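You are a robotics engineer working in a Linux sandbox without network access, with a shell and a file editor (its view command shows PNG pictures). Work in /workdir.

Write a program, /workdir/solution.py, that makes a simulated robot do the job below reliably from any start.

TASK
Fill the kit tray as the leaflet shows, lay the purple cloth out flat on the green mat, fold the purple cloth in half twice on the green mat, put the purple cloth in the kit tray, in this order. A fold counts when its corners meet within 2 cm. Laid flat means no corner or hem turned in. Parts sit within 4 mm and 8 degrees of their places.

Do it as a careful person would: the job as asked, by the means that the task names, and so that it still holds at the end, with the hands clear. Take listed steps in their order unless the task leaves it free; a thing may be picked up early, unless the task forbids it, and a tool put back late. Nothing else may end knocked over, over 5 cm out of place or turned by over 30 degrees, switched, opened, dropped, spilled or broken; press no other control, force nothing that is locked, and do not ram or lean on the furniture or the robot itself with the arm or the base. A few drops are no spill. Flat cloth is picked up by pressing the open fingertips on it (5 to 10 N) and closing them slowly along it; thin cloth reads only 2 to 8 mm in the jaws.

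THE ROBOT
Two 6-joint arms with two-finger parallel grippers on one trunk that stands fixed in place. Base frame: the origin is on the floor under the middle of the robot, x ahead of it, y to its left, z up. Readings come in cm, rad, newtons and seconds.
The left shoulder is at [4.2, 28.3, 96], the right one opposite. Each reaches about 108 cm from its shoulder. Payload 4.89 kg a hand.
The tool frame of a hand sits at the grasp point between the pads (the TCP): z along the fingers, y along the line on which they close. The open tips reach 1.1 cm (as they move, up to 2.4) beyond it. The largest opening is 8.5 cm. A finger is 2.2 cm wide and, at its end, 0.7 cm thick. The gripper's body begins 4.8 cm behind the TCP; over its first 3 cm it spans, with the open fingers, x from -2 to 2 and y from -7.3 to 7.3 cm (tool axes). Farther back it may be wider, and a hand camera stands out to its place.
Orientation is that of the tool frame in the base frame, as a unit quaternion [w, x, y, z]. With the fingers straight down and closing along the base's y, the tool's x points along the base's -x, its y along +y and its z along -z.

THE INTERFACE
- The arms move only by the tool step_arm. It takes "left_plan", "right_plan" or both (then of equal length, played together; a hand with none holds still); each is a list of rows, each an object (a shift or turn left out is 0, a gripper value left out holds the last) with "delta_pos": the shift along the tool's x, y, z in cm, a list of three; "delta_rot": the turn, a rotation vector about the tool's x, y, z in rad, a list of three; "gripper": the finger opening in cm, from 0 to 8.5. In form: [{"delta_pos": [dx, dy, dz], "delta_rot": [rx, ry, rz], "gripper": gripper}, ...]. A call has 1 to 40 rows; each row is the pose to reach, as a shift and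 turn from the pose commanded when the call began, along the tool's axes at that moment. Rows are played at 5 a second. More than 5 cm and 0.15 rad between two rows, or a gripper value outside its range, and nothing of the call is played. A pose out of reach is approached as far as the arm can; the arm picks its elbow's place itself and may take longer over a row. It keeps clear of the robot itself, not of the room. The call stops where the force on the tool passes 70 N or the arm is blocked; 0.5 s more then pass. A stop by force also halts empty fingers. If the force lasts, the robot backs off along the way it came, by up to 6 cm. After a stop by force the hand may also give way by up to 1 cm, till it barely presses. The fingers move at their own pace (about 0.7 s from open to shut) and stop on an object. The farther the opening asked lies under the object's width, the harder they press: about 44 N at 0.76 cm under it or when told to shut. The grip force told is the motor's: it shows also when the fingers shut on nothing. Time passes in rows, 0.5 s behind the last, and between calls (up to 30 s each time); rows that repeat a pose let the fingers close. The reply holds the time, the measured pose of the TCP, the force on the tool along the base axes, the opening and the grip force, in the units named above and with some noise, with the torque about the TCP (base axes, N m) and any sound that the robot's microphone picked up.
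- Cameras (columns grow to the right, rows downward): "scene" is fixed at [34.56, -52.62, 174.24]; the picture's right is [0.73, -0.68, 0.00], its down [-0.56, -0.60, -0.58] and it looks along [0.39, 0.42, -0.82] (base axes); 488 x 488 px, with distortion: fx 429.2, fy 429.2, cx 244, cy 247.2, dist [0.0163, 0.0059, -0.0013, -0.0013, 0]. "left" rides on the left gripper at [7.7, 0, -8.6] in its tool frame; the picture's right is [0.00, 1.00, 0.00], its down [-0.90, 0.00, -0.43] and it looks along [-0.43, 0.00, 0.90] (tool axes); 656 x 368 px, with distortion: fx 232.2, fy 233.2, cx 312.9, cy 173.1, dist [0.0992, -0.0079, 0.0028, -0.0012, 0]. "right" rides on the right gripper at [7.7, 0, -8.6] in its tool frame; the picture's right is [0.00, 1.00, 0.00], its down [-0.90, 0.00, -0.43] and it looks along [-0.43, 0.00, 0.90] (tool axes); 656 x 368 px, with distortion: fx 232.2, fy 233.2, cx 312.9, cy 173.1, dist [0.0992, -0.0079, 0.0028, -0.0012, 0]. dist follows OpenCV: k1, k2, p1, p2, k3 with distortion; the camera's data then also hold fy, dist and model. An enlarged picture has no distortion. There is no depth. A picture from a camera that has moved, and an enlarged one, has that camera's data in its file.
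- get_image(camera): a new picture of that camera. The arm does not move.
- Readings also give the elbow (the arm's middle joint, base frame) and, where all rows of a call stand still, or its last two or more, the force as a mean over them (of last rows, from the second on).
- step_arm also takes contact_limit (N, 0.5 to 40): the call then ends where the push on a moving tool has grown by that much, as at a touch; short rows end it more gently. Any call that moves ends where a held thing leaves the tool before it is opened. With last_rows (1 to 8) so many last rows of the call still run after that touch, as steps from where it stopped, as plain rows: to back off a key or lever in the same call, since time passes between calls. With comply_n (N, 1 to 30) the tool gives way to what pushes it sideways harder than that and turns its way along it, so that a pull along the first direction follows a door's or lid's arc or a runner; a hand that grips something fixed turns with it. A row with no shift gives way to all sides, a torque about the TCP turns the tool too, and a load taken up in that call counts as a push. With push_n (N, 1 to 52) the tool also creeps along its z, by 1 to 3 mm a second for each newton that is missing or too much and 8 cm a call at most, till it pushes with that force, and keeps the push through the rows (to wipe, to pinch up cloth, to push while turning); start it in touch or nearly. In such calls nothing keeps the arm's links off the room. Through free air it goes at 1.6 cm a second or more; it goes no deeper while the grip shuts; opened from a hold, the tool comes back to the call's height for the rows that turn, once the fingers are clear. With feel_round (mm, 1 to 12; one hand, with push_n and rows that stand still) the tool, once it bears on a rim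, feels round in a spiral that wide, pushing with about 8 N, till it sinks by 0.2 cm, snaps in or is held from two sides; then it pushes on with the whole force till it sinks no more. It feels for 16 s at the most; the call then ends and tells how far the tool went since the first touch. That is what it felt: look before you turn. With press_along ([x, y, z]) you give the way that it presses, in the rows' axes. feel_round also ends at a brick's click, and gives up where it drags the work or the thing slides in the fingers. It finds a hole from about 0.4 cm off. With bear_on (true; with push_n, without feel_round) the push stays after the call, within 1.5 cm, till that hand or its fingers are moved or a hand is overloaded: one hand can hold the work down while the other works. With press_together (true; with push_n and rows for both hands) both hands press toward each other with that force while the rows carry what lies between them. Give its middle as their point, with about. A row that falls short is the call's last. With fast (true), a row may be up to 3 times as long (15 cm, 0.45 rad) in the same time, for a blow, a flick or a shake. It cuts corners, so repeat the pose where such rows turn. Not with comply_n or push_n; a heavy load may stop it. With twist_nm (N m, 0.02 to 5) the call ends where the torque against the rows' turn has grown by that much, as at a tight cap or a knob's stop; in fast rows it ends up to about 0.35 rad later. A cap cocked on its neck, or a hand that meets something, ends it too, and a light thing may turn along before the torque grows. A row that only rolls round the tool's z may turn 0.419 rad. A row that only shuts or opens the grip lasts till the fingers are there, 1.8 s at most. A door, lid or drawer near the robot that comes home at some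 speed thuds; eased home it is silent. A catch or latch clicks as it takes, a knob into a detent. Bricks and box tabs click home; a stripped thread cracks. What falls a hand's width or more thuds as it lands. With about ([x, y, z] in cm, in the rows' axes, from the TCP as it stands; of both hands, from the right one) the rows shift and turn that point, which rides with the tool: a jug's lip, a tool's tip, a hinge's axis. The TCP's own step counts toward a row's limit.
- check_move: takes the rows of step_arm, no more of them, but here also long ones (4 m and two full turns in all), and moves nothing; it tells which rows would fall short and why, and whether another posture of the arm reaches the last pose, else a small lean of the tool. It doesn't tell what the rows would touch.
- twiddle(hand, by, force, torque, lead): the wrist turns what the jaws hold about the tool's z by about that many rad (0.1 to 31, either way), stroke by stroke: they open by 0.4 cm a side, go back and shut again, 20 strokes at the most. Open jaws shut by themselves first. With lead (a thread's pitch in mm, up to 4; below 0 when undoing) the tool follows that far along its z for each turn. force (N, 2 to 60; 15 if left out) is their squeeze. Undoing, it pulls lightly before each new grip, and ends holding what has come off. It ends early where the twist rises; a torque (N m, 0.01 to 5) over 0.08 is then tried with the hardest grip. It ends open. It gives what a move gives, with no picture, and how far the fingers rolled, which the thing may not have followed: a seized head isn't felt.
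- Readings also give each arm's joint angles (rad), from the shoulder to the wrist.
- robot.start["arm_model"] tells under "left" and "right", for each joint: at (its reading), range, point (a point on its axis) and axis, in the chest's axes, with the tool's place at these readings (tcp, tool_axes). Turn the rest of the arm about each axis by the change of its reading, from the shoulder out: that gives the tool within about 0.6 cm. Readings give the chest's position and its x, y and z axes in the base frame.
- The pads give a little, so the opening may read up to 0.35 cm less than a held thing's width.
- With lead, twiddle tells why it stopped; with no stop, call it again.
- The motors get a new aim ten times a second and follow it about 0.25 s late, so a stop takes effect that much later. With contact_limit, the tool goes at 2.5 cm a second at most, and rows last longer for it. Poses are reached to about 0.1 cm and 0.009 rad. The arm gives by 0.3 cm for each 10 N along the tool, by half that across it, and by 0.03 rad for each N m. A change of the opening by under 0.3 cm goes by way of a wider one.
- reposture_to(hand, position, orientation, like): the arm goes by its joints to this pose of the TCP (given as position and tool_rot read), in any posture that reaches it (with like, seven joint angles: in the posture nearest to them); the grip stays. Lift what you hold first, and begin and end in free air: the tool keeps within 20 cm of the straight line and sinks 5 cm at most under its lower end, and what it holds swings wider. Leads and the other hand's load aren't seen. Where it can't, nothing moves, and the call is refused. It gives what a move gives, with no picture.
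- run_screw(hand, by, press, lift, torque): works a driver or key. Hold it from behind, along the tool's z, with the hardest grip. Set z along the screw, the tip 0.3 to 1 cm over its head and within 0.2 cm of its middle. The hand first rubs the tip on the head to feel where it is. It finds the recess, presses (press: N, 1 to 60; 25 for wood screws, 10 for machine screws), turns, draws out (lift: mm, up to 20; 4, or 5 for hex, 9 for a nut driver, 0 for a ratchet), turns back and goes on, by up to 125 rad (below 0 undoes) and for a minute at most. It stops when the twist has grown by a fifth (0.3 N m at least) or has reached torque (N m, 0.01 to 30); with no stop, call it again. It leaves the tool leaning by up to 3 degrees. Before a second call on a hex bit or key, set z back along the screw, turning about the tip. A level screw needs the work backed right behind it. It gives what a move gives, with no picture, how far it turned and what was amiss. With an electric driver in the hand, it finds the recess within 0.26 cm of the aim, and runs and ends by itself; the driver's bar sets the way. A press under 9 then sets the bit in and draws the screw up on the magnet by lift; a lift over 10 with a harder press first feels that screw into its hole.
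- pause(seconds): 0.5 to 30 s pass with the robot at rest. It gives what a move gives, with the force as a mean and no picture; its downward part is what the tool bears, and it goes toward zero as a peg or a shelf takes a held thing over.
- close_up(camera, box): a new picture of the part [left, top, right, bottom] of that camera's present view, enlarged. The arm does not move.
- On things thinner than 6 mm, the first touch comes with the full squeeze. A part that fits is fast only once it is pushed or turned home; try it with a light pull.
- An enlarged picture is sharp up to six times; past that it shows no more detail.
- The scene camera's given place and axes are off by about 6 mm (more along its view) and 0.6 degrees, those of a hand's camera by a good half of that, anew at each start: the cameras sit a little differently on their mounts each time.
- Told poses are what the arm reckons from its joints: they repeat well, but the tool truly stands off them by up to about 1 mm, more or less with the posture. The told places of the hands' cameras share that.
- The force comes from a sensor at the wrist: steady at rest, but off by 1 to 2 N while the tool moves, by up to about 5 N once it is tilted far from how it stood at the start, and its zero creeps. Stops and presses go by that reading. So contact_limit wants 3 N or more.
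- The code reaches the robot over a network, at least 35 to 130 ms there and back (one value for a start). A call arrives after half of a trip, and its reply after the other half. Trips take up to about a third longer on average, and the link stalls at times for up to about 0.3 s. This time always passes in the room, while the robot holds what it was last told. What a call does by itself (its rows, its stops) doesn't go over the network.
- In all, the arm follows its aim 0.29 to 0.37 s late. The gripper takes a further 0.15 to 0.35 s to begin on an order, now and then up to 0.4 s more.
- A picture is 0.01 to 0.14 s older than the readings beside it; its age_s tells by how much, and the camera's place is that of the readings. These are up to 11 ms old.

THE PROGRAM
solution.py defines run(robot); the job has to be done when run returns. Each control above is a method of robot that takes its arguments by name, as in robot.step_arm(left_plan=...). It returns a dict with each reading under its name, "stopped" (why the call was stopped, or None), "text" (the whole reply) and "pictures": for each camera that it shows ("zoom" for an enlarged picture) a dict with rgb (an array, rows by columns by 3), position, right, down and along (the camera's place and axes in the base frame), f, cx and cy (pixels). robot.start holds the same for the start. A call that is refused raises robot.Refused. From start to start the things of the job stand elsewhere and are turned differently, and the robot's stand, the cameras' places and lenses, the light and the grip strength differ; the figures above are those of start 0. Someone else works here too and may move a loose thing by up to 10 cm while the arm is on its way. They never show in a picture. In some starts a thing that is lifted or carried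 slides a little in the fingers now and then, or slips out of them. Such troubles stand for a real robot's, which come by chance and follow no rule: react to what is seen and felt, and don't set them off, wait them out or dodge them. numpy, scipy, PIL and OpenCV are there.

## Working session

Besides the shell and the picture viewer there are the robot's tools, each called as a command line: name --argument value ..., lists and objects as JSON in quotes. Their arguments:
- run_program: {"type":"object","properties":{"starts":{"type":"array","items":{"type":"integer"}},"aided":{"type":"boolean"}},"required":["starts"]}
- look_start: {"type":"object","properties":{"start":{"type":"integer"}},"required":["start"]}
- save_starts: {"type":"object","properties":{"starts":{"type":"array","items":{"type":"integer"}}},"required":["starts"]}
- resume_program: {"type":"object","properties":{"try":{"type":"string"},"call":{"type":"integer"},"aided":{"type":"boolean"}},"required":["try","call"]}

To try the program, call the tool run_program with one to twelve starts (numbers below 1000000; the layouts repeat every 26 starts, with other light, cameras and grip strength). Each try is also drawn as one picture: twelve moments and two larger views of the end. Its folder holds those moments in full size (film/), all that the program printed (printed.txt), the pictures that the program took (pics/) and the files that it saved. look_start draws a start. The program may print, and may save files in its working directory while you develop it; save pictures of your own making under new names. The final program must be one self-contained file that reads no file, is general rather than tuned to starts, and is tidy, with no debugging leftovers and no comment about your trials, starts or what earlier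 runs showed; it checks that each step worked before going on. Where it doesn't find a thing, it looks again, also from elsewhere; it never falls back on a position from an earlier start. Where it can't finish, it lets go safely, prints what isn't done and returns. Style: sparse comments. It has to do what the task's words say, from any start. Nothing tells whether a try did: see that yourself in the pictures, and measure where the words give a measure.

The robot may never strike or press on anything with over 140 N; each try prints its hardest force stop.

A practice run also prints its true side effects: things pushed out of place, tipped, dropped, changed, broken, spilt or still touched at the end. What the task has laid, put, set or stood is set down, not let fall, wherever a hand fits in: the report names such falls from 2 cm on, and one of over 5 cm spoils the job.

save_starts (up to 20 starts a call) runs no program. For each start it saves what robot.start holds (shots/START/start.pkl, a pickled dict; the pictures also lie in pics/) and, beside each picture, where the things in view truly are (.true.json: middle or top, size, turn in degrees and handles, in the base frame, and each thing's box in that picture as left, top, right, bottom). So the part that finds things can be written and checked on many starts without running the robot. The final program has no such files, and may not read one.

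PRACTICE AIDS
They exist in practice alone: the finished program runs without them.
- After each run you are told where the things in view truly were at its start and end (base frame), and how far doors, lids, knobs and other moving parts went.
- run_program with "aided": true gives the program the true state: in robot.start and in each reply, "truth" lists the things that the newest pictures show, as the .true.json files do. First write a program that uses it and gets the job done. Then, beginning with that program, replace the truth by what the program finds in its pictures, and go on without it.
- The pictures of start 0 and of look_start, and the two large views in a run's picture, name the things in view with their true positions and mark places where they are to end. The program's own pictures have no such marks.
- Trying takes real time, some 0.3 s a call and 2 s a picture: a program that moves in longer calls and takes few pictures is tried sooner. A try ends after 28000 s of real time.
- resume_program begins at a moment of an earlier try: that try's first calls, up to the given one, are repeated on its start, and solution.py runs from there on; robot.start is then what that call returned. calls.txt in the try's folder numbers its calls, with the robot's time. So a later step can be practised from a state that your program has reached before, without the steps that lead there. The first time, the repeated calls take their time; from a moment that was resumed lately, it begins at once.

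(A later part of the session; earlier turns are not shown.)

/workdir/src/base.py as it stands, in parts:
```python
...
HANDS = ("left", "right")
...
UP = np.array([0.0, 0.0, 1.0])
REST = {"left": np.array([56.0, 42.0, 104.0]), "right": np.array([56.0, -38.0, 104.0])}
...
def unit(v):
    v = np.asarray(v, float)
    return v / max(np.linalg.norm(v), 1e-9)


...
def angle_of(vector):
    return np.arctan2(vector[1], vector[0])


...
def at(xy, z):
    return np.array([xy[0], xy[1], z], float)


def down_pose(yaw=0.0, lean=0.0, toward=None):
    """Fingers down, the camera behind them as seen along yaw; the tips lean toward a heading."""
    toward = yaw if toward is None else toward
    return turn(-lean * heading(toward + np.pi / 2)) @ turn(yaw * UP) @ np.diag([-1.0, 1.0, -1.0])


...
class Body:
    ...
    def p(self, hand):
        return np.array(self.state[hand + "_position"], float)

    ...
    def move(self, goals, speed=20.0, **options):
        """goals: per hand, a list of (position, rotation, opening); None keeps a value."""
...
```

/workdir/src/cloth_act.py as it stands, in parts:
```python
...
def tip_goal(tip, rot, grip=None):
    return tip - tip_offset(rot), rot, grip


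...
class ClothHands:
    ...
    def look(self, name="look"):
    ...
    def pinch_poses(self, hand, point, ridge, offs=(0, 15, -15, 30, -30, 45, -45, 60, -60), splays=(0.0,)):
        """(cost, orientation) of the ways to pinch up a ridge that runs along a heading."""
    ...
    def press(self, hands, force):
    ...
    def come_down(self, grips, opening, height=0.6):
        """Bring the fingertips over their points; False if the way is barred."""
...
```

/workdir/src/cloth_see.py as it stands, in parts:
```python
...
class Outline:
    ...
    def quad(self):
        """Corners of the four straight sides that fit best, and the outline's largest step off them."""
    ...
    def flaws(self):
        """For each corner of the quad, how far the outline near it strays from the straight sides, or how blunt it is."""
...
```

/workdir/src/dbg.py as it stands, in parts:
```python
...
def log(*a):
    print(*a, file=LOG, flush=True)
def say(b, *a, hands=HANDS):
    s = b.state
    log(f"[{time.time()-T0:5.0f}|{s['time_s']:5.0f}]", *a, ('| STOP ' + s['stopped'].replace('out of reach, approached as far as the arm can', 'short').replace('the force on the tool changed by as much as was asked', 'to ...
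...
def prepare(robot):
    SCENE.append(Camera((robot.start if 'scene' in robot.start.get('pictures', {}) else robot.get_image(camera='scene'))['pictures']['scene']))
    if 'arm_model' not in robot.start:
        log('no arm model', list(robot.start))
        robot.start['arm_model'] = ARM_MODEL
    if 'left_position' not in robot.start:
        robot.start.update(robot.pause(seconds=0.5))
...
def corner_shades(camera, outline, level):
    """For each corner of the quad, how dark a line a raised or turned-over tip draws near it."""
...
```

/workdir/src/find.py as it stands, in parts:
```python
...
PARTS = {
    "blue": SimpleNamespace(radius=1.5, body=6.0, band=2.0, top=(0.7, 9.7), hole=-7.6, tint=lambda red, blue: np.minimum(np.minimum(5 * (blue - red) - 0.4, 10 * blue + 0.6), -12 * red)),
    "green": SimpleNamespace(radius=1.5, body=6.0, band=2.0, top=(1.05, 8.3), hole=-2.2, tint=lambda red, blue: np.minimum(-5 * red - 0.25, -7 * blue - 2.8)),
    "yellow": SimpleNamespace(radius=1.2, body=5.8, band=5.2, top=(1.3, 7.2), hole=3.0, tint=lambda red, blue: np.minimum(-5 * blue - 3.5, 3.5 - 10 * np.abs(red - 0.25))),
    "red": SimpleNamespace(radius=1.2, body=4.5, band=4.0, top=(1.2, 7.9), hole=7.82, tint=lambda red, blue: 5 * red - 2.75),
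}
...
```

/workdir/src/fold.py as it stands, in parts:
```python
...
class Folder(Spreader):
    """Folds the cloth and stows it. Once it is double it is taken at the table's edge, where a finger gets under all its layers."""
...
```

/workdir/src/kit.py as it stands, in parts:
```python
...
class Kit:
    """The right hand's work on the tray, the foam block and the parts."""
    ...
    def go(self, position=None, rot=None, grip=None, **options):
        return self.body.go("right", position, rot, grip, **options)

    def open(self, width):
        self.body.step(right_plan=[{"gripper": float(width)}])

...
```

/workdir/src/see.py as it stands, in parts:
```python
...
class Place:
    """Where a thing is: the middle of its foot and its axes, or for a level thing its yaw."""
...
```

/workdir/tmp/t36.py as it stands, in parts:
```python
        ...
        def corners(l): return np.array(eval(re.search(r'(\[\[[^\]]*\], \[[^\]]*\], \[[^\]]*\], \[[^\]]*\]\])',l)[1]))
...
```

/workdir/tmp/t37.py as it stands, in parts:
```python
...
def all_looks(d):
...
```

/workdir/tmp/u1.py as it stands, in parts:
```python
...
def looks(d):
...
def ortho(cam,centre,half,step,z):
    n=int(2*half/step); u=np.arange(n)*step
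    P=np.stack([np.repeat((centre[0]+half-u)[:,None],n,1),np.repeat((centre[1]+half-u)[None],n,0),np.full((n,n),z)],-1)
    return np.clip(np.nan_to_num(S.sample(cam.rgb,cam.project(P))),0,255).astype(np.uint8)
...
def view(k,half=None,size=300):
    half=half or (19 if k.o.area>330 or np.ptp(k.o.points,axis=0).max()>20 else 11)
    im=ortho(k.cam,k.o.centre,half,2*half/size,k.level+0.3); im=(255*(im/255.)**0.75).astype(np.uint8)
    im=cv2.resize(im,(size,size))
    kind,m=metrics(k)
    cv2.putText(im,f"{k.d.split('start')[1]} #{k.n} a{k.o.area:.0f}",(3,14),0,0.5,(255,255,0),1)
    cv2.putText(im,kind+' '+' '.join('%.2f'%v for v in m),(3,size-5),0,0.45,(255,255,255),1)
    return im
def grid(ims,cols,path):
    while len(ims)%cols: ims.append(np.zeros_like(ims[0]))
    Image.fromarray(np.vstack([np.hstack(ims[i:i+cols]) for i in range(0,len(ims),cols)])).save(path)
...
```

```bash
cd /workdir && sed -n 400,445p src/old/cloth_act_061.py; grep -n "def corner_shades" -A16 -r src tmp/*.py | head -30; awk '$2>515 && $2<530' runs/062_start90/calls.txt; cat tmp/points.txt; cat tmp/build.sh; cat src/dbg.py
```

```text
            body.go("left", REST["left"], down_pose(), speed=24)
        if self.come_down({hand: (pin, rot)}, openings[0], 0.3):
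            self.press([hand], 6)
            rows = [{"gripper": float(width), "delta_pos": [0, float(sign * (width - openings[0]) / 2), float(tip_reach(openings[0]) - tip_reach(width))]} for width in openings[1:]]
            body.step(**{hand + "_plan": rows}, push_n=6)
            say(body, 'ironed', np.round(np.degrees([way, np.arccos(-rot[2, 2])])), hands=[hand])  #DBG
            body.go(hand, body.p(hand) - 4 * body.r(hand)[:, 2], speed=10)

    def untidy_corners(self, outline):
        """(quarter of the cloth, corner) of the corners that look amiss and have not been ironed yet."""
        amiss = (outline.flaws() > 0.6) | (corner_shades(outline.camera, outline, self.level + 0.1) > 0.17)
        found = [(tuple(corner > outline.centre), corner) for corner in outline.quad()[0][amiss]]
        return [(quarter, corner) for quarter, corner in found if quarter not in self.rubs]

    def is_flat(self, outline):
        return outline.area > 0.95 * SIDE ** 2 and np.abs(outline.sides() - SIDE).max() < 1.2 and outline.flaws().max() < min(0.68 + 0.06 * self.misses, 0.95)

    def smooth_out(self, outline):
        """Draw a nearly flat cloth over the table's edge, so that what is turned in hangs out or trails, and iron its corners; False if that is no use."""
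        corners, off = outline.quad()
        lengths = outline.sides()
        if outline.area < 0.78 * SIDE ** 2 or off > 3 or lengths.min() < 22 or lengths.max() > SIDE + 2:
            return False
        short = SIDE - lengths[np.argsort(np.abs(corners - np.roll(corners, 1, 0))[:, 0])[2:]].min()
        untidy = self.untidy_corners(outline) if outline.area > 0.93 * SIDE ** 2 else []
        log('   smooth', round(short, 1), np.round(outline.flaws(), 2), np.round(corner_shades(outline.camera, outline, self.level + 0.1), 2))  #DBG
        if not self.is_flat(outline) and self.rubs.count("near") < 1 + (short > 1.2):
            self.rubs.append("near")
            way = angle_of(side_middle(outline, np.pi) - side_middle(outline, 0))
            self.slide(side_middle(outline, np.pi) - 7 * heading(way)[:2], way, np.array([self.edge + 2.5, self.mat[1]]), np.pi)
            self.trail = None
            log('   op NEAR')  #DBG
            return True
        for quarter, corner in untidy:
            self.rubs.append(quarter)
            way = angle_of(corner - outline.centre)
            self.iron(corner - 6.0 * heading(way)[:2], way)
            log('   op IRON')  #DBG
        self.misses += outline.area > 0.93 * SIDE ** 2 and not untidy
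        return bool(untidy)

    def open_further(self, outline):
        """One step toward a flat cloth."""
        if self.slides < 2 and self.pull_in(outline):
            self.slides += 1
            return
src/dbg.py:76:def corner_shades(camera, outline, level):
src/dbg.py-77-    """For each corner of the quad, how dark a line a raised or turned-over tip draws near it."""
src/dbg.py-78-    corners, shades = outline.quad()[0], []
src/dbg.py-79-    steps = np.stack(np.meshgrid(*[np.arange(0, 6, 0.15)] * 2), -1).reshape(-1, 2)
src/dbg.py-80-    for k in range(4):
src/dbg.py-81-        points = corners[k] + steps @ [unit(corners[k - 1] - corners[k]), unit(corners[(k + 1) % 4] - corners[k])]
src/dbg.py-82-        inside = np.array([outline.inside(point) > 0.25 for point in points])
src/dbg.py-83-        near = inside & (np.linalg.norm(steps, axis=1) < 4.2)
src/dbg.py-84-        grey = np.nan_to_num(sample(camera.image, camera.project(np.column_stack([points, np.full(len(points), level)]))[None]))[0].mean(-1)
src/dbg.py-85-        shades.append(1 - np.percentile(grey[near], 3) / max(np.median(grey[inside]), 1) if near.sum() > 10 else 0.0)
src/dbg.py-86-    return np.array(shades)
src/dbg.py-87-
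src/dbg.py-88-
src/dbg.py-89-TEST_SHIFT = 0.0
--
src/old/cloth_see_061.py:97:def corner_shades(camera, outline, level):
src/old/cloth_see_061.py-98-    """For each corner of the quad, how dark a line a raised or turned-over tip draws near it."""
src/old/cloth_see_061.py-99-    corners, shades = outline.quad()[0], []
src/old/cloth_see_061.py-100-    steps = np.stack(np.meshgrid(*[np.arange(0, 6, 0.15)] * 2), -1).reshape(-1, 2)
src/old/cloth_see_061.py-101-    for k in range(4):
src/old/cloth_see_061.py-102-        points = corners[k] + steps @ [unit(corners[k - 1] - corners[k]), unit(corners[(k + 1) % 4] - corners[k])]
src/old/cloth_see_061.py-103-        inside = np.array([outline.inside(point) > 0.25 for point in points])
src/old/cloth_see_061.py-104-        near = inside & (np.linalg.norm(steps, axis=1) < 4.2)
src/old/cloth_see_061.py-105-        grey = np.nan_to_num(sample(camera.image, camera.project(np.column_stack([points, np.full(len(points), level)]))[None]))[0].mean(-1)
src/old/cloth_see_061.py-106-        shades.append(1 - np.percentile(grey[near], 3) / max(np.median(grey[inside]), 1) if near.sum() > 10 else 0.0)
src/old/cloth_see_061.py-107-    return np.array(shades)
src/old/cloth_see_061.py-108-
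src/old/cloth_see_061.py-109-
src/old/cloth_see_061.py-110-def darkest_line(outline, level):
src/old/cloth_see_061.py-111-    """How dark a line a raised or turned-back layer draws well inside the outline."""
274 515.8 s step_arm
275 517.2 s step_arm
276 520.6 s step_arm
277 522.9 s step_arm
278 523.0 s get_image
279 523.1 s close_up
280 528.0 s step_arm
281 529.1 s step_arm
[('042_start23', 274, 1), ('042_start23', 258, 0)]
#!/bin/bash
cd /workdir/src; cat base.py dbg.py see.py find.py kit.py cloth_see.py cloth_act.py $(ls fold.py 2>/dev/null) $1 > ../solution.py; python3 -m py_compile ../solution.py

import time
T0 = time.time()
LOG = open('log.txt', 'w')
def truth(b, name):
    t = b.last['truth'] if b.last and any(x['name'] == name for x in b.last['truth']) else b.state['truth']
    return [x for x in t if x['name'] == name][0]
def log(*a):
    print(*a, file=LOG, flush=True)
def say(b, *a, hands=HANDS):
    s = b.state
    log(f"[{time.time()-T0:5.0f}|{s['time_s']:5.0f}]", *a, ('| STOP ' + s['stopped'].replace('out of reach, approached as far as the arm can', 'short').replace('the force on the tool changed by as much as was asked', 'touch').replace('stopped in ', '').split('; the commanded')[0][:130]) if s['stopped'] else '', *[f"| {h[0]} p{np.round(s[h+'_position'],1).tolist()} F{s[h+'_contact_force']} o{s[h+'_opening']} g{s[h+'_grip_force']}" for h in hands])
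def zoom_at(b, cam, point, half):
    c = SCENE[0] if cam == 'scene' else b.picture(cam)
    px = c.project(point)
    rad = half * c.matrix[0, 0] / np.linalg.norm(point - c.position)
    h, w = c.rgb.shape[:2]
    x0 = np.clip(px[0] - rad, 0, max(w - 2 * rad, 0)); y0 = np.clip(px[1] - rad, 0, max(h - 2 * rad, 0))
    b.last = b.robot.close_up(camera=cam, box=[int(v) for v in (x0, y0, min(x0 + 2 * rad, w), min(y0 + 2 * rad, h))])
    return Camera(b.last['pictures']['zoom'])
def ortho(c, centre, half, step=0.1, z=74.3):
    xs = centre[0] + np.arange(half, -half, -step); ys = centre[1] + np.arange(half, -half, -step)
    P = np.stack([*np.meshgrid(xs, ys, indexing='ij'), np.full((len(xs), len(ys)), z)], -1)
    px = c.project(P).astype(np.float32)
    return np.clip(cv2.remap(c.rgb, px[..., 0], px[..., 1], cv2.INTER_LINEAR), 0, 255).astype(np.uint8)
COUNT = [0]
def save(name, rgb):
    COUNT[0] += 1
    cv2.imwrite(f'v{COUNT[0]:02d}_{name}.png', np.ascontiguousarray(np.clip(rgb[:, :, ::-1], 0, 255).astype(np.uint8)))

ARM_MODEL = {'left': {'at': [0.12741, 0.29671, 0.0, 1.6146, 1.91236, 1.57115, 0.12741], 'range': [[-2.96706, 2.96706], [-1.65806, 1.95477], [0.0, 0.0], [0.03491, 2.86234], [-1.15192, 4.76475], [-2.96706, 2.96706], [-3.05433, 3.05433]], 'point': [[6.0, 42.0, 0.0], [4.25, 28.31, 0.0], [4.25, 28.31, 0.0], [18.24, 39.73, 40.64], [54.89, 35.03, 27.55], [53.28, 22.44, 27.55], [63.21, 21.17, 17.56]], 'axis': [[0.0, 0.0, -1.0], [0.127, 0.9919, 0.0], [0.0, 0.0, 0.0], [0.127, 0.9919, 0.0], [-0.127, -0.9919, 0.0], [0.9919, -0.127, 0.001], [-0.001, -0.0002, 1.0]], 'slides': [False, False, False, False, False, False, False], 'tcp': [63.22, 21.17, 3.36], 'tool_axes': [[-1.0, 0.0, -0.001], [0.0, 1.0, 0.0002], [0.001, 0.0002, -1.0]]}, 'right': {'at': [0.15324, 0.1789, 0.0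, 1.77203, 1.95058, 1.57045, 0.15359], 'range': [[-2.96706, 2.96706], [-1.65806, 1.95477], [0.0, 0.0], [0.03491, 2.86234], [-1.15192, 4.76475], [-2.96706, 2.96706], [-3.05433, 3.05433]], 'point': [[6.0, -42.0, 0.0], [3.89, -28.36, 0.0], [3.89, -28.36, 0.0], [13.37, -40.15, 41.82], [49.34, -34.6, 27.28], [47.41, -22.05, 27.28], [57.28, -20.52, 17.28]], 'axis': [[0.0, 0.0, 1.0], [-0.1526, 0.9883, 0.0], [0.0, 0.0, 0.0], [-0.1526, 0.9883, 0.0], [0.1526, -0.9883, 0.0], [-0.9883, -0.1526, 0.0004], [-0.0004, 0.0002, -1.0]], 'slides': [False, False, False, False, False, False, False], 'tcp': [57.28, -20.52, 3.07], 'tool_axes': [[-1.0, 0.0004, 0.0004], [0.0004, 1.0, 0.0002], [-0.0004, 0.0002, -1.0]]}}
SCENE = []
def prepare(robot):
    SCENE.append(Camera((robot.start if 'scene' in robot.start.get('pictures', {}) else robot.get_image(camera='scene'))['pictures']['scene']))
    if 'arm_model' not in robot.start:
        log('no arm model', list(robot.start))
        robot.start['arm_model'] = ARM_MODEL
    if 'left_position' not in robot.start:
        robot.start.update(robot.pause(seconds=0.5))
def draw_outline(c, o, centre, marks=(), own=(), half=30):
    im = ortho(c, centre, half)
    f = lambda p: (int((centre[1] + half - p[1]) * 10), int((centre[0] + half - p[0]) * 10))
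    if o is not None:
        for p in o.points[::6]: cv2.circle(im, f(p), 0, (255, 255, 255), -1)
        for t in o.tips:
            cv2.line(im, f(t.point), f(t.point + 2 * t.inward), (255, 0, 0), 2)
            cv2.putText(im, '%d/%d' % (np.degrees(t.angle), np.degrees(t.close)), f(t.point - 2.0 * t.inward + [0, 3]), 0, 0.6, (255, 255, 255), 2)
        cv2.putText(im, 'area %d' % o.area, (5, im.shape[0] - 8), 0, 0.8, (255, 255, 255), 2)
    for p in own: cv2.circle(im, f(p), 8, (255, 255, 0), 2)
    for p in marks: cv2.circle(im, f(p), 7, (0, 255, 255), -1)
    return im

def variant():
    import os
    for k in range(100):
        try:
            os.mkdir(f'/workdir/tmp/var/{k}'); log('variant', k); return k
        except FileExistsError:
            pass


NAMES = {'tray': 'kit tray', 'block': 'foam block', 'blue': 'blue spray bottle', 'green': 'green refill bottle', 'yellow': 'yellow swab tube', 'red': 'red lens brush'}
def versus(b, name, place):
    t = [x for x in (b.last or {}).get('truth', []) if x['name'] == NAMES[name] and 'centre' in x]
    s = f"{name} at {np.round(place.foot, 2).tolist()} yaw {np.degrees(place.yaw):.1f} tilt {np.degrees(np.arccos(min(1, place.axes[2, 2]))):.1f}" + ''.join(f" {k} {getattr(place, k):.2f}" for k in ('score', 'support') if hasattr(place, k))
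    if t:
        t = t[0]
        s += f" | err {np.round(place([0, 0, t['size'][2] / 2]) - t['centre'], 2).tolist()} true tilt {t['tilt']}" + (f" yaw err {np.degrees(wrap(place.yaw - np.radians(t['yaw']))):.1f}" if name in ('tray', 'block') else '')
    return s

def dump_state(b, kit):
    import pickle
    pickle.dump((b.gains, b.fixes, kit.mat.foot, kit.mat.axes, kit.edge, {n: (p.foot, p.axes) for n, p in kit.places.items()}, (kit.home.foot, kit.home.axes)), open('state.pkl', 'wb'))
LIMIT = 3000
STOP_ON_FAIL = False
def corner_shades(camera, outline, level):
    """For each corner of the quad, how dark a line a raised or turned-over tip draws near it."""
    corners, shades = outline.quad()[0], []
    steps = np.stack(np.meshgrid(*[np.arange(0, 6, 0.15)] * 2), -1).reshape(-1, 2)
    for k in range(4):
        points = corners[k] + steps @ [unit(corners[k - 1] - corners[k]), unit(corners[(k + 1) % 4] - corners[k])]
        inside = np.array([outline.inside(point) > 0.25 for point in points])
        near = inside & (np.linalg.norm(steps, axis=1) < 4.2)
        grey = np.nan_to_num(sample(camera.image, camera.project(np.column_stack([points, np.full(len(points), level)]))[None]))[0].mean(-1)
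        shades.append(1 - np.percentile(grey[near], 3) / max(np.median(grey[inside]), 1) if near.sum() > 10 else 0.0)
    return np.array(shades)


TEST_SHIFT = 0.0
```

```bash
cd /workdir && sed -n 385,407p src/old/cloth_act_061.py; grep -n "ironed" -B3 -A3 runs/06[01]_start*/log.txt | grep -E "look \[\[|ironed" | cut -c1-260 | head -50; grep -n "name" src/cloth_act.py | grep DBG; sed -n '/def look_closely/,/return outline/p' src/cloth_act.py; grep -n "def tip_offset" -A6 src/base.py; grep -n "def tip_reach" -A4 src/base.py; grep -n "^TIP\|TIP =" src/base.py
```

```text
    def recentre(self, outline):
        corners = outline.quad()[0]
        k = np.argmax([(corners[k - 1] + corners[k]) @ (self.mat - outline.centre) for k in range(4)])
        self.centre_on_mat(corners[k - 1], corners[k])

    def iron(self, pin, way):
        """Hold the cloth with one fingertip and wipe the other outward along a heading; the tool tilts so that the first bears more."""
        body, openings = self.body, np.linspace(0.6, 6.6, 16)
        options = [(cost + 0.05 * (hand == "right"), hand, rot) for hand in HANDS for cost, rot in self.pinch_poses(hand, pin + 3 * heading(way)[:2], way + np.pi / 2, (0, 15, -15))]
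        if not options:
            return
        _, hand, rot = min(options, key=lambda option: option[0])
        sign, rot = np.sign(rot[:, 1] @ heading(way)), turn(-0.035 * heading(way + np.pi / 2)) @ rot
        if hand == "right":
            body.go("left", REST["left"], down_pose(), speed=24)
        if self.come_down({hand: (pin, rot)}, openings[0], 0.3):
            self.press([hand], 6)
            rows = [{"gripper": float(width), "delta_pos": [0, float(sign * (width - openings[0]) / 2), float(tip_reach(openings[0]) - tip_reach(width))]} for width in openings[1:]]
            body.step(**{hand + "_plan": rows}, push_n=6)
            say(body, 'ironed', np.round(np.degrees([way, np.arccos(-rot[2, 2])])), hands=[hand])  #DBG
            body.go(hand, body.p(hand) - 4 * body.r(hand)[:, 2], speed=10)

runs/061_start59/log.txt-182-[ 1778|  778] look [[66.6, -4.0, 74.3], [66.5, 24.3, 76.4], [94.6, 26.3, 74.3], [94.9, -3.1, 74.3]] 0.97 76.4 area 844 off 1.05 sides [29.23, 29.11, 29.49, 28.71] flaws [1.05, 0.16, 0.91, 0.33] 
runs/061_start59/log.txt:184:[ 1794|  788] ironed [137.   2.]  | l p[67.6, 23.1, 76.1] F[1.2, -0.7, 4.3] o6.64 g1.8
runs/061_start59/log.txt:186:[ 1815|  801] ironed [-42.  16.]  | r p[94.0, -0.5, 76.3] F[-2.0, 2.0, 6.8] o6.67 g2.0
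runs/061_start59/log.txt-188-[ 1826|  810] look [[66.6, -4.0, 74.3], [65.9, 24.7, 75.7], [94.6, 26.3, 74.3], [95.4, -3.1, 74.3]] 0.97 75.7 area 848 off 0.47 sides [29.15, 29.16, 29.45, 28.79] flaws [0.42, 0.2, 0.47, 0.27] 
runs/061_start62/log.txt-131-[  868|  505] look [[66.4, 26.9, 74.4], [66.0, -2.4, 74.3], [94.9, -3.4, 74.3], [94.2, 25.0, 74.3]] 0.99 75.1 area 858 off 0.91 sides [29.13, 29.34, 29.22, 29.58] flaws [0.17, 0.35, 0.91, 0.13] 
runs/061_start62/log.txt:133:[  885|  515] ironed [43.  2.]  | l p[93.9, 24.2, 76.1] F[-0.8, -1.9, 4.7] o6.67 g2.1
runs/061_start62/log.txt-135-[  892|  521] look [[66.4, 26.9, 74.4], [66.0, -2.4, 74.3], [94.9, -3.4, 74.3], [94.4, 25.0, 74.3]] 0.99 75.1 area 857 off 0.83 sides [29.12, 29.24, 29.22, 29.63] flaws [0.14, 0.31, 0.84, 0.15] 
runs/061_start62/log.txt-154-[ 1110|  608] look [[65.5, 26.0, 74.5], [66.0, -2.8, 75.0], [95.1, -3.1, 74.3], [93.5, 25.9, 74.3]] 0.98 75.3 area 853 off 0.76 sides [29.29, 28.78, 29.29, 29.67] flaws [0.25, 0.47, 0.63, 0.76] 
runs/061_start62/log.txt:156:[ 1135|  621] ironed [-44.  16.]  | r p[94.0, -0.5, 76.4] F[-0.3, 1.9, 6.1] o6.65 g2.6
runs/061_start62/log.txt:158:[ 1162|  635] ironed [47.  2.]  | l p[93.1, 24.6, 76.2] F[0.0, -1.0, 7.5] o5.8 g1.8
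runs/061_start62/log.txt-160-[ 1176|  643] look [[67.4, 27.9, 74.6], [68.3, -1.5, 75.1], [97.8, -0.5, 74.3], [95.6, 28.3, 74.3]] 0.99 75.3 area 862 off 0.43 sides [29.4, 29.46, 29.36, 29.21] flaws [0.33, 0.25, 0.2, 0.43] 
runs/061_start64/log.txt-128-[ 1156|  559] look [[70.4, 26.5, 74.3], [95.9, 24.6, 74.7], [97.3, -2.0, 74.3], [70.7, -2.3, 74.3]] 0.95 75.7 area 833 off 1.32 sides [28.86, 29.18, 29.08, 28.66] flaws [0.22, 0.21, 1.13, 1.32] 
runs/061_start64/log.txt:130:[ 1179|  571] ironed [-44.  28.]  | r p[98.3, 0.0, 76.5] F[-0.1, 2.7, 5.6] o6.7 g2.9
runs/061_start64/log.txt:132:[ 1201|  582] ironed [45.  7.]  | l p[97.7, 24.0, 76.2] F[-1.1, -0.8, 6.4] o6.7 g2.7
runs/061_start64/log.txt-134-[ 1213|  590] look [[70.4, 26.5, 74.3], [96.6, 24.3, 74.4], [97.7, -2.1, 74.3], [71.1, -2.5, 74.3]] 0.95 75.7 area 832 off 1.39 sides [29.44, 29.44, 28.19, 28.37] flaws [0.24, 0.21, 0.53, 1.39] 
runs/061_start64/log.txt-168-[ 1606|  758] look [[70.3, -2.6, 74.3], [70.6, 26.2, 74.3], [99.1, 23.3, 74.3], [99.7, -2.0, 74.3]] 0.95 75.9 area 839 off 1.37 sides [29.69, 28.17, 28.61, 29.64] flaws [0.2, 1.08, 1.38, 0.59] 
runs/061_start64/log.txt:170:[ 1632|  770] ironed [-46.  22.]  | r p[96.6, 0.1, 76.3] F[-1.4, 1.2, 3.7] o6.77 g0.0
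runs/061_start64/log.txt:172:[ 1666|  781] ironed [43. 11.]  | l p[98.5, 23.9, 76.2] F[-0.8, -1.4, 6.0] o6.77 g2.2
runs/061_start64/log.txt-174-[ 1696|  791] look [[69.4, -17.1, 60.7], [73.5, -4.0, 74.3], [76.7, -20.2, 74.1], [70.1, -33.3, 74.4]] 0.39 77.4 area 340 off 2.55 sides [23.63, 16.86, 30.45, 13.86] flaws [1.55, 1.84, 2.11, 2.25] 
runs/061_start69/log.txt-188-[ 1910|  817] look [[94.9, 21.1, 74.3], [94.6, -8.5, 74.3], [65.6, -8.3, 74.3], [67.9, 17.5, 74.3]] 0.98 75.4 area 848 off 1.42 sides [28.51, 29.4, 29.54, 29.37] flaws [0.42, 0.52, 0.32, 1.41] 
runs/061_start69/log.txt:190:[ 1933|  826] ironed [136.   2.]  | l p[68.2, 18.5, 76.0] F[0.9, -1.1, 4.1] o6.64 g0.1
runs/061_start69/log.txt-192-[ 1951|  832] look [[77.9, 23.3, 74.3], [87.1, -3.4, 74.3], [59.5, 6.4, 73.9], [66.2, 12.3, 74.3]] 0.52 79.5 area 447 off 3.38 sides [27.73, 19.93, 16.97, 31.7] flaws [1.23, 0.25, 4.12, 1.17] 
runs/061_start69/log.txt-233-[ 2748| 1081] look [[66.7, -10.1, 75.0], [90.8, -6.9, 75.2], [94.8, 20.6, 74.4], [66.3, 18.0, 75.4]] 0.94 76.3 area 820 off 2.13 sides [29.82, 29.7, 29.12, 26.61] flaws [0.76, 0.74, 2.16, 0.31] 
runs/061_start69/log.txt:235:[ 2767| 1092] ironed [138.   2.]  | l p[67.7, 17.1, 76.1] F[0.7, -1.0, 4.9] o6.71 g1.5
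runs/061_start69/log.txt:237:[ 2788| 1103] ironed [-130.    2.]  | l p[68.9, -8.2, 76.1] F[0.3, 1.8, 5.6] o6.75 g2.0
runs/061_start69/log.txt:239:[ 2821| 1119] ironed [-38.  12.]  | r p[93.7, -4.0, 76.2] F[-1.6, 2.9, 6.8] o6.75 g3.1
runs/061_start69/log.txt-241-[ 2834| 1126] look [[66.9, -10.3, 74.8], [93.3, -8.3, 74.8], [94.8, 20.6, 74.4], [65.7, 18.7, 75.2]] 0.96 76.0 area 833 off 1.75 sides [29.86, 29.49, 28.5, 28.02] flaws [0.23, 0.2, 1.75, 0.28] 
runs/061_start69/log.txt-266-[ 3117| 1237] look [[94.9, -8.3, 74.9], [93.4, 17.8, 75.3], [65.8, 21.5, 74.3], [66.3, -6.9, 75.3]] 0.95 75.9 area 836 off 1.74 sides [29.06, 30.28, 29.32, 27.63] flaws [0.61, 0.93, 1.69, 0.25] 
runs/061_start69/log.txt:268:[ 3135| 1246] ironed [-136.    2.]  | l p[67.8, -5.6, 76.1] F[1.0, 1.8, 4.6] o6.69 g1.9
runs/061_start69/log.txt:270:[ 3157| 1260] ironed [-42.  12.]  | r p[94.1, -5.8, 76.3] F[-0.1, 1.0, 5.2] o6.71 g2.4
runs/061_start69/log.txt:272:[ 3179| 1271] ironed [48.  2.]  | l p[91.4, 19.0, 76.0] F[0.0, -0.7, 7.5] o6.49 g1.2
runs/061_start69/log.txt-274-[ 3194| 1280] look [[99.6, -1.7, 75.0], [97.5, 23.9, 75.1], [72.1, 28.5, 74.1], [70.4, -0.8, 75.1]] 0.91 75.7 area 805 off 1.56 sides [29.65, 30.27, 28.26, 26.1] flaws [0.43, 0.74, 1.34, 0.29] 
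77:        say(body, name, t['own_corners'], t['lies_open'], t['top_z'], 'area', round(outline.area), 'off', round(off, 2), 'sides', np.round(np.linalg.norm(q - np.roll(q, 1, 0), axis=1), 2).tolist(), 'flaws', np.round(outline.flaws(), 2).tolist(), hands=[])  #DBG
80:    def note(self, name, marks=()):  #DBG
81:        save(name, draw_outline(*self.picture, marks=marks, own=self.truth['own_corners'], half=25))  #DBG
    def look_closely(self, hand, outline, name):
        body = self.body
        camera = body.close_up(hand, np.column_stack([outline.points, np.full(len(outline.points), self.level)]), 14)
        outline = cloth_outline(camera, self.level + 0.1) or outline
        t = self.truth = truth(body, 'purple cloth')  #DBG
        self.picture = camera, outline, np.array([self.mat[0] - 2, outline.centre[1]])  #DBG
        q, off = outline.quad()  #DBG
        say(body, name, t['own_corners'], t['lies_open'], t['top_z'], 'area', round(outline.area), 'off', round(off, 2), 'sides', np.round(np.linalg.norm(q - np.roll(q, 1, 0), axis=1), 2).tolist(), 'flaws', np.round(outline.flaws(), 2).tolist(), hands=[])  #DBG
        return outline
70:def tip_offset(rot):
71-    """From the TCP to where the shut fingertips meet a level surface."""
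72-    return rot @ np.array([-0.9 * np.tanh(rot[2, 0] / 0.12), -0.5 * np.tanh(rot[2, 1] / 0.12), TIP])
73-
74-
75-def tip_reach(opening):
76-    """How far the fingertips reach beyond the TCP."""
75:def tip_reach(opening):
76-    """How far the fingertips reach beyond the TCP."""
77-    return np.sqrt(5.7 ** 2 - (opening / 2 - 0.5) ** 2) - 3.3
78-
79-
11:TIP = 2.35
```

```bash
cd /workdir && python3 tmp/t36.py 062 2>&1 | tail -32; cat > tmp/u5.py <<'EOF'
import sys; sys.path.insert(0,'/workdir/tmp')
from u1 import *
run=sys.argv[1]; ims=[];ims2=[]
for s in sys.argv[2:]:
    L=looks('runs/%s_start%s'%(run,s))
    last=max(i for i,k in enumerate(L) if k.o.area>800)
    T=L[last:]
    a=[k for k in T if k.o.area<300 and k.hand=='left']
    ims.append(view(a[0],half=9.5,size=380))
grid(ims,4,'/workdir/tmp/m.png')
EOF
python3 tmp/u5.py 064 103 104 105 106 107 108 109 110 112 113 114; awk '$2>553 && $2<565' runs/061_start64/calls.txt; ls runs/061_start64
```

```text
79 strip far -0.4 -0.2 near -0.3 -0.3 mat (-0.2 -0.1 0.5) (-0.6 -0.4 0.9) ( 0.8  0.2 0.0) ( 0.1  0.3 1.3) | tray ( 0.2  0.0 0.2) ( 0.1 -0.2 0.1) ( 0.4  0.2 0.0) (-0.7 -0.0 0.0)
81 strip far -0.6  0.1 near  0.0 -0.2 mat ( 0.5  0.1 0.0) (-0.1 -0.0 0.0) ( 0.3 -0.0 1.4) (-0.8  0.1 1.3) | tray ( 0.4 -0.2 0.9) ( 0.5  0.0 0.8) ( 0.5  0.0 0.0) (-1.3  0.1 0.0)
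82 strip far  0.7  0.0 near  0.6 -0.1 mat (-0.2 -0.4 0.0) ( 0.4  0.1 0.3) ( 0.1  0.2 1.1) (-0.2  0.1 1.6) | tray ( 0.1  0.3 2.2) ( 0.7 -0.0 0.9) ( 0.0  0.2 0.0) (-0.9 -0.5 0.0)
84 strip far -0.1  0.1 near  0.1 -0.2 mat (-0.1  0.0 0.0) (-0.2  0.0 0.3) ( 1.0  0.1 0.4) (-0.8 -0.1 1.2) | tray ( 0.4  0.3 0.5) ( 0.4  0.3 0.2) ( 0.3 -0.1 0.1) (-1.1 -0.6 0.0)
85 strip far -0.7  0.0 near -0.3 -0.3 mat (-0.3  0.2 0.0) (-0.9 -0.3 0.6) ( 1.1  0.2 0.1) ( 0.0 -0.0 0.7) | tray ( 0.2 -0.0 1.0) (-0.0 -0.2 0.2) ( 0.6  0.2 0.2) (-0.7 -0.1 0.0)
86 strip far -0.5 -0.1 near  0.0 -0.3 mat (-0.6 -0.4 0.0) (-0.8 -0.5 0.1) ( 1.0 -0.0 0.3) ( 0.5  1.0 0.5) | tray ( 0.0 -0.0 0.9) (-0.0 -0.2 0.8) ( 0.4  0.1 0.3) (-0.4  0.2 0.0)
90 strip far  0.6  0.4 near  0.5 -0.4 mat (-0.4 -0.1 0.2) (-0.5 -0.3 0.0) ( 0.5  0.0 0.5) ( 0.3  0.4 1.5) | tray ( 0.0 -0.0 1.0) ( 0.4  0.7 0.7) ( 0.2 -0.2 0.4) (-0.7 -0.5 0.0)
102 strip far -0.3 -0.3 near  0.6 -0.2 mat (-0.3 -0.3 0.0) (-0.8 -0.4 0.2) ( 1.2  0.0 0.2) (-0.1  0.6 2.4) | tray ( 0.2  0.4 1.2) (-0.3 -0.4 0.4) ( 0.5  0.1 0.4) (-0.3 -0.1 0.0)
301 553.3 s step_arm
302 554.4 s step_arm
303 555.7 s step_arm
304 556.6 s step_arm
305 558.7 s step_arm
306 558.7 s get_image
307 558.8 s close_up
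308 561.5 s step_arm
calls.txt
film
film.png
log.txt
pics
printed.txt
solution.py
state.pkl
v01_one.png
v02_two+.png
v03_one.png
v04_two-.png
v05_two+.png
v06_two-.png
v07_slide.png
v08_slide.png
v09_slide.png
v10_two+.png
v11_slide.png
v12_slide.png
v13_slide.png
v14_slide.png
v15_one.png
v16_two-.png
v17_two+.png
v18_two-.png
v19_two+.png
v20_two+.png
v21_slide.png
v22_slide.png
v23_fold.png
v24_one.png
v25_two+.png
v26_one.png
v27_two-.png
```

View /workdir/tmp/m.png

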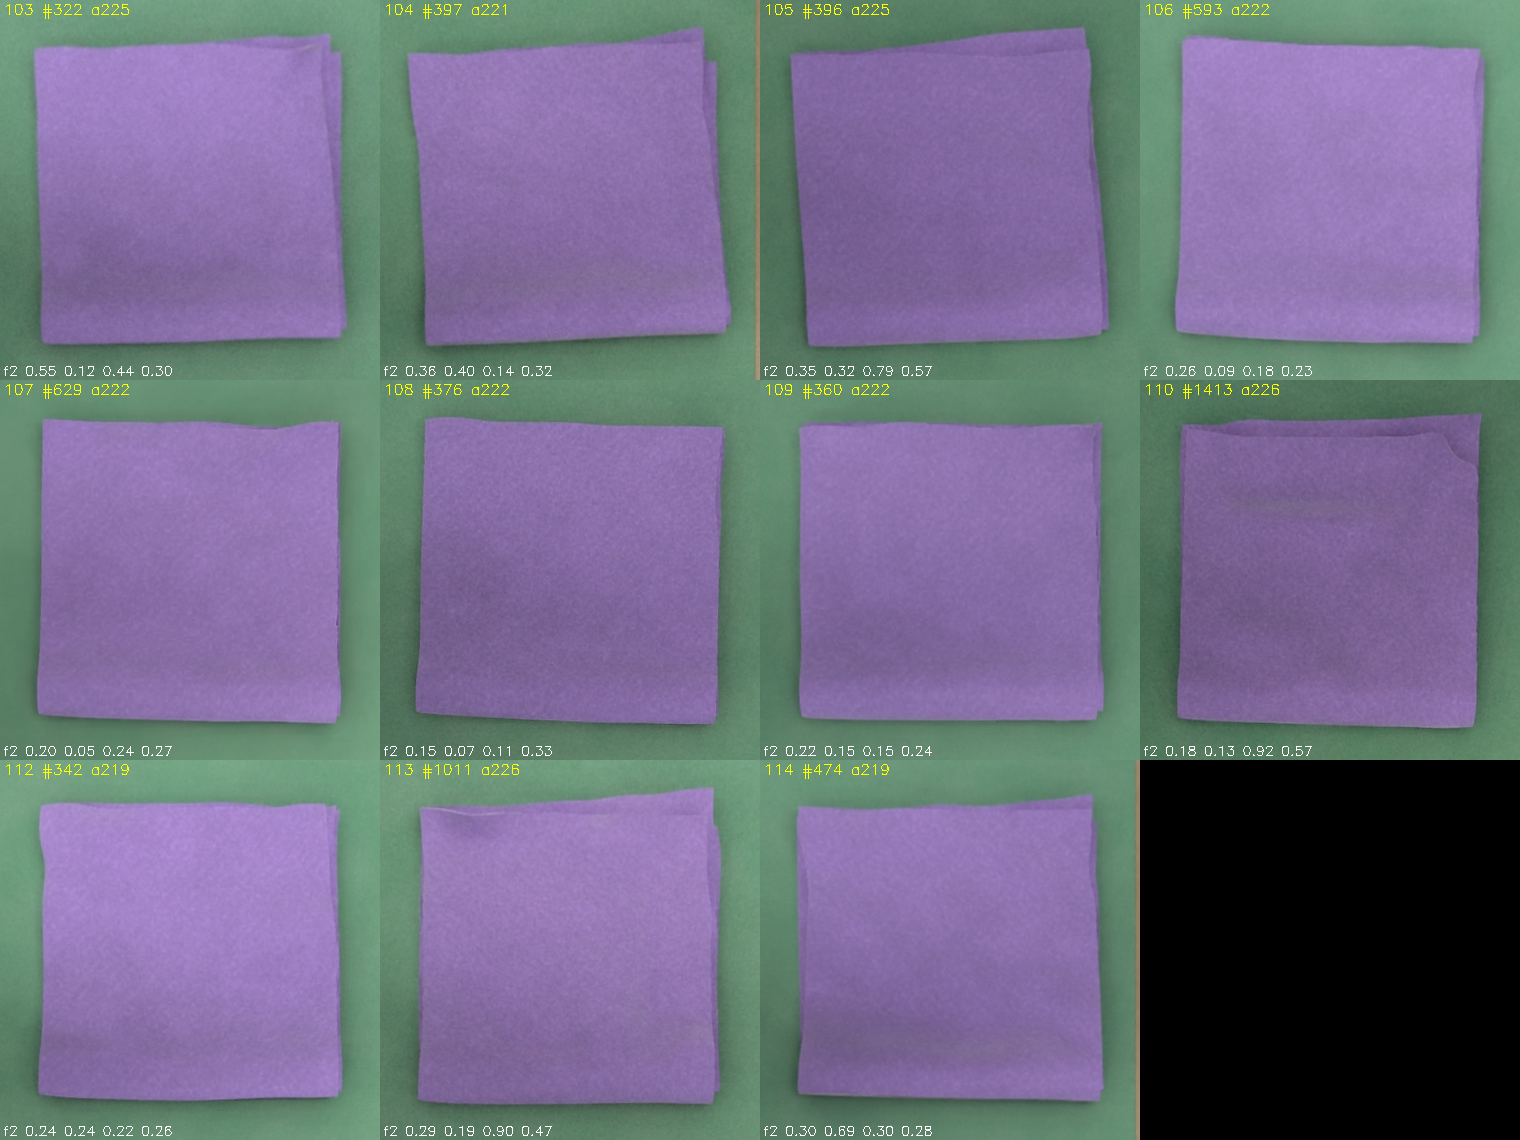

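```bash
cd /workdir && cp src/cloth_act.py src/old/cloth_act_064.py && cp src/fold.py src/old/fold_064.py && cp src/cloth_see.py src/old/cloth_see_064.py && cat > tmp/u6.py <<'EOF'
import sys; sys.path.insert(0,'/workdir/tmp')
from t37 import *
rows=[]
for run in sys.argv[1:]:
  for d in sorted(glob.glob('runs/%s_start*'%run),key=lambda d:int(d.split('start')[1])):
    try: L=all_looks(d)
    except Exception as e: print(d,e); continue
    for k in L:
        if k.area>815 and k.o.quad()[1]<3:
            q=k.o.quad()[0]
            for j in range(4):
                c=k.own[np.argmin(np.linalg.norm(k.own[:,:2]-q[j],axis=1))]
                inw=unit(q.mean(0)-q[j]); e=c[:2]-q[j]
                rows.append(dict(d=d,t=k.t,j=j,q=q,points=k.o.points,far=q[j][0]>q[:,0].mean(),inn=e@inw,side=e@[-inw[1],inw[0]],z=c[2]-74.3,flaw=k.o.flaws()[j],shade=corner_shades(k.cam,k.o,k.level+0.1)[j],im=ortho(k.cam,q[j]+2*inw,5,0.06,k.level+0.1)))
    pickle.dump(rows,open('tmp/corners.pkl','wb'))
print(len(rows))
EOF
(python3 tmp/u6.py 062 061 060 059 058 057 > tmp/u6.out 2>&1 &) 
cat > src/t_ear.py <<'EOF'

def restore(robot):
    import pickle
    prepare(robot)
    b = Body(robot)
    now = b.state['time_s']
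    d = min(((abs(float(l.split()[1]) - now), d) for d, n in POINTS for l in open(f'/workdir/runs/{d}/calls.txt') if l.split()[0] == str(n)))[1]
    log('resumed', d, now)
    b.gains, b.fixes, foot, axes, edge, places, home = pickle.load(open(f'/workdir/runs/{d}/state.pkl', 'rb'))
    pickle.dump((b.gains, b.fixes, foot, axes, edge, places, home), open('state.pkl', 'wb'))
    kit = Kit(b, Place(foot, axes), edge)
    kit.places = {n: Place(*p) for n, p in places.items()}
    kit.home, kit.packed = Place(*home), ['block', *PARTS]
    w = Folder(kit)
    w.where = w.mat
    return w
POINTS = [('062_start90', 279), ('061_start64', 307)]

def wipe(self, corner, outward, force, dwell):
    body = self.body
    path = [at(corner - s * outward, self.level + z) for s, z in ((6, 1.1), (2.0, 1.1), (1.2, 0.5))]
    options = [(cost + 0.05 * (hand == "right"), hand, rot) for hand in HANDS for cost, rot in self.pinch_poses(hand, path[-1][:2], angle_of(outward) + np.pi / 2)]
    _, hand, rot = min(options, key=lambda option: option[0])
    if hand == "right":
        body.go("left", REST["left"], down_pose(), speed=24)
    if self.come_down({hand: (path[0][:2], rot)}, 0.0, 1.1):
        body.move({hand: [tip_goal(point, rot) for point in path[1:]]}, speed=5)
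        self.press([hand], force)
        say(body, 'wiped', hands=[hand])
        if dwell: body.robot.pause(seconds=dwell)
        body.go(hand, body.p(hand) + 4 * UP, speed=10)

def run(robot):
    w = restore(robot)
    o = w.look()
    for force, dwell in ((5, 0), (5, 8), (15, 8)):
        q = o.quad()[0]
        if force == 5 and dwell == 0:
            k = np.argmax(o.flaws())
            log('shades', corner_shades(o.camera, o, w.level + 0.1))
            c = q[k]
        c = q[np.argmin(np.linalg.norm(q - c, axis=1))]
        wipe(w, c, unit(c - o.centre), force, dwell)
        o = w.look()
        log('shades', corner_shades(o.camera, o, w.level + 0.1))
    robot.pause(seconds=20)
    w.look()
EOF
tmp/build.sh t_ear.py
```

```text
(no output)
```

resume_program --try "062_start90" --call 279 --aided true

```text
start 90: the program ran to its end; ended at 623 s after 45 calls; force stops 0; side effects: none; picture: runs/065_start90/film.png
truly, at the start (base frame, cm): kit tray middle [91.4, -17.1, 75.8], turned 76.0 degrees; foam block middle [69.8, -36.9, 76.1], turned 95.0 degrees; blue spray bottle middle [78.1, -42.4, 78.8], turned -17.0 degrees; green refill bottle middle [87.5, -39.6, 78.1], turned -91.0 degrees; yellow swab tube middle [98.0, -40.0, 77.6], turned -172.0 degrees; red lens brush middle [85.5, -49.3, 77.9], turned -161.0 degrees; purple cloth middle [83.5, 44.7, 76.0], its own corners [[74.2, 46.0, 74.2], [80.3, 42.5, 74.4], [81.2, 38.2, 74.1], [85.3, 56.0, 74.1]], 26% lying open; green mat top [86.5, 11.5, 74.2], turned -90.0 degrees; kit tray top [94.3, -17.8, 74.4], turned 76.0 degrees
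truly, at the end (base frame, cm): kit tray middle [85.0, -35.9, 75.7], turned 75.0 degrees; foam block middle [74.5, -33.2, 76.5], turned 75.0 degrees; blue spray bottle middle [72.6, -40.6, 80.8], turned 61.0 degrees; green refill bottle middle [73.9, -35.3, 80.1], turned -18.0 degrees; yellow swab tube middle [75.3, -30.2, 79.6], turned -96.0 degrees; red lens brush middle [76.6, -25.6, 79.9], turned -82.0 degrees; purple cloth middle [84.7, 11.4, 74.4], its own corners [[69.1, -2.4, 74.8], [98.0, -3.1, 76.0], [100.3, 25.1, 74.3], [71.4, 26.9, 74.3]], 98% lying open; green mat top [86.5, 11.5, 74.2], turned -90.0 degrees; kit tray top [87.9, -36.7, 74.3], turned 75.0 degrees
```

```bash
cd /workdir; cut -c1-250 runs/065_start90/log.txt; cat tmp/u6.out
```

```text
resumed 062_start90 523.1
[ 1062|  525] look [[68.9, -2.2, 74.9], [96.5, -2.1, 76.4], [100.3, 25.1, 74.3], [71.4, 26.9, 74.3]] 0.97 76.4 area 855 off 0.78 sides [29.51, 29.18, 29.17, 29.3] flaws [0.38, 1.17, 0.46, 0.26] 
shades [0.0423491  0.42019475 0.02839905 0.14684814]
[ 1077|  536] wiped  | r p[97.6, -2.8, 77.0] F[-1.9, 0.6, 7.1] o0.0 g17.7
[ 1090|  545] look [[69.0, -2.2, 74.9], [97.7, -3.3, 76.0], [100.3, 25.1, 74.3], [71.4, 26.9, 74.3]] 0.98 76.0 area 859 off 0.55 sides [29.54, 29.47, 29.17, 29.2] flaws [0.4, 0.54, 0.55, 0.24] 
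shades [0.04255342 0.11139101 0.02566433 0.14536989]
[ 1105|  556] wiped  | r p[97.7, -2.8, 77.0] F[-0.7, 1.8, 3.7] o0.0 g17.0
[ 1140|  573] look [[69.0, -2.2, 74.9], [97.7, -3.2, 76.0], [100.3, 25.1, 74.3], [71.4, 26.9, 74.3]] 0.98 76.0 area 859 off 0.58 sides [29.54, 29.5, 29.17, 29.24] flaws [0.34, 0.58, 0.58, 0.26] 
shades [0.03535378 0.12010872 0.02433103 0.13523203]
[ 1156|  584] wiped  | r p[98.1, -2.7, 77.0] F[-3.5, -0.3, 15.3] o0.0 g17.3
[ 1189|  600] look [[69.1, -2.4, 74.8], [98.0, -3.1, 76.0], [100.3, 25.1, 74.3], [71.4, 26.9, 74.3]] 0.98 76.0 area 859 off 0.62 sides [29.7, 29.5, 28.98, 29.24] flaws [0.43, 0.59, 0.6, 0.25] 
shades [0.03479695 0.10709959 0.02629137 0.13360345]
[ 1213|  623] look [[69.1, -2.4, 74.8], [98.0, -3.1, 76.0], [100.3, 25.1, 74.3], [71.4, 26.9, 74.3]] 0.98 76.0 area 859 off 0.63 sides [29.7, 29.6, 28.95, 29.24] flaws [0.36, 0.66, 0.61, 0.27] 
444
```

```bash
cd /workdir && cat > tmp/u7.py <<'EOF'
import sys; sys.path.insert(0,'/workdir/tmp')
import pickle,numpy as np,cv2
from u1 import grid
R=pickle.load(open('tmp/corners.pkl','rb'))
for r in R: r['err']=np.hypot(max(r['inn'],0),r['side'])
ears=[r for r in R if r['err']>1.4]; good=[r for r in R if r['err']<0.9]
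print(len(ears),len(good))
for name,G in (('far ears',[r for r in ears if r['far']]),('near ears',[r for r in ears if not r['far']])):
    print(name,' '.join('%.2f/%.1f/z%.1f/s%.2f'%(r['flaw'],r['err'],r['z'],r['shade']) for r in sorted(G,key=lambda r:r['flaw'])))
for far in (True,False):
    G=[r for r in good if r['far']==far]
    print('good',far,len(G),'flaw',np.round(np.percentile([r['flaw'] for r in G],[50,75,90,95,99]),2),'shade',np.round(np.percentile([r['shade'] for r in G],[50,75,90,95,99]),2))
ims=[]
for r in sorted(ears,key=lambda r:r['flaw'])[:24]+sorted(good,key=lambda r:-r['flaw'])[:24]:
    im=cv2.resize((255*(r['im']/255.)**0.7).astype(np.uint8),(200,200)); cv2.putText(im,'f%.2f e%.1f z%.1f s%.2f'%(r['flaw'],r['err'],r['z'],r['shade']),(2,194),0,0.45,(255,255,0),1); ims.append(im)
grid(ims,8,'tmp/m.png')
EOF
python3 tmp/u7.py
```

```text
66 346
far ears 0.25/1.5/z1.9/s0.15 0.28/1.5/z2.0/s0.19 0.32/1.6/z2.1/s0.21 0.49/1.8/z0.0/s0.03 0.53/2.0/z0.0/s0.01 0.61/2.5/z0.0/s0.02 0.80/2.0/z0.0/s0.02 0.81/2.6/z1.3/s0.35 0.84/2.1/z0.0/s0.02 0.86/1.6/z0.0/s0.07 0.88/2.4/z2.0/s0.37 0.89/2.3/z0.0/s0.03 0.90/2.1/z0.0/s0.02 0.91/2.2/z0.0/s0.02 0.91/2.2/z0.0/s0.01 0.92/2.1/z0.0/s0.02 0.93/2.4/z0.0/s0.05 0.93/2.4/z2.0/s0.42 0.94/1.4/z1.9/s0.08 0.94/2.4/z0.0/s0.02 0.94/1.4/z1.1/s0.08 0.98/2.6/z0.0/s0.03 0.99/2.1/z0.0/s0.06 0.99/2.2/z0.0/s0.06 1.01/3.1/z0.0/s0.01 1.03/2.6/z0.0/s0.06 1.03/2.3/z0.0/s0.03 1.05/2.6/z0.0/s0.04 1.10/2.5/z0.0/s0.01 1.11/2.8/z2.0/s0.40 1.11/2.0/z1.4/s0.31 1.11/2.2/z0.0/s0.04 1.13/2.9/z0.0/s0.01 1.16/1.8/z1.1/s0.06 1.18/2.3/z2.1/s0.41 1.21/2.6/z0.0/s0.11 1.27/1.4/z0.7/s0.02 1.28/1.8/z0.2/s0.03 1.31/4.1/z0.0/s0.04 1.32/4.0/z0.4/s0.02 1.36/3.7/z0.3/s0.03 1.38/3.2/z0.0/s0.02 1.38/3.2/z0.0/s0.03 1.39/3.8/z0.1/s0.03 1.40/3.3/z0.0/s0.15 1.45/3.3/z0.0/s0.02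 1.69/3.3/z1.0/s0.11 1.69/2.4/z0.7/s0.13 1.75/2.2/z0.5/s0.06 1.85/2.6/z0.6/s0.13 1.86/2.7/z0.7/s0.13 1.87/4.2/z0.8/s0.12 2.16/5.0/z0.9/s0.09 2.23/7.6/z0.0/s0.02 2.37/5.7/z0.0/s0.05
near ears 1.02/2.2/z1.5/s0.14 1.08/1.5/z2.2/s0.35 1.26/2.0/z2.2/s0.23 1.28/2.2/z2.0/s0.43 1.30/2.0/z2.2/s0.38 1.37/2.3/z2.0/s0.44 1.40/2.3/z2.0/s0.39 1.41/3.5/z0.0/s0.08 1.42/2.4/z2.0/s0.43 1.46/3.8/z-0.2/s0.03 1.71/3.3/z0.0/s0.21
good True 144 flaw [0.44 0.54 0.66 0.75 1.03] shade [0.03 0.04 0.05 0.06 0.1 ]
good False 202 flaw [0.3  0.39 0.48 0.54 0.74] shade [0.04 0.07 0.1  0.11 0.18]
```

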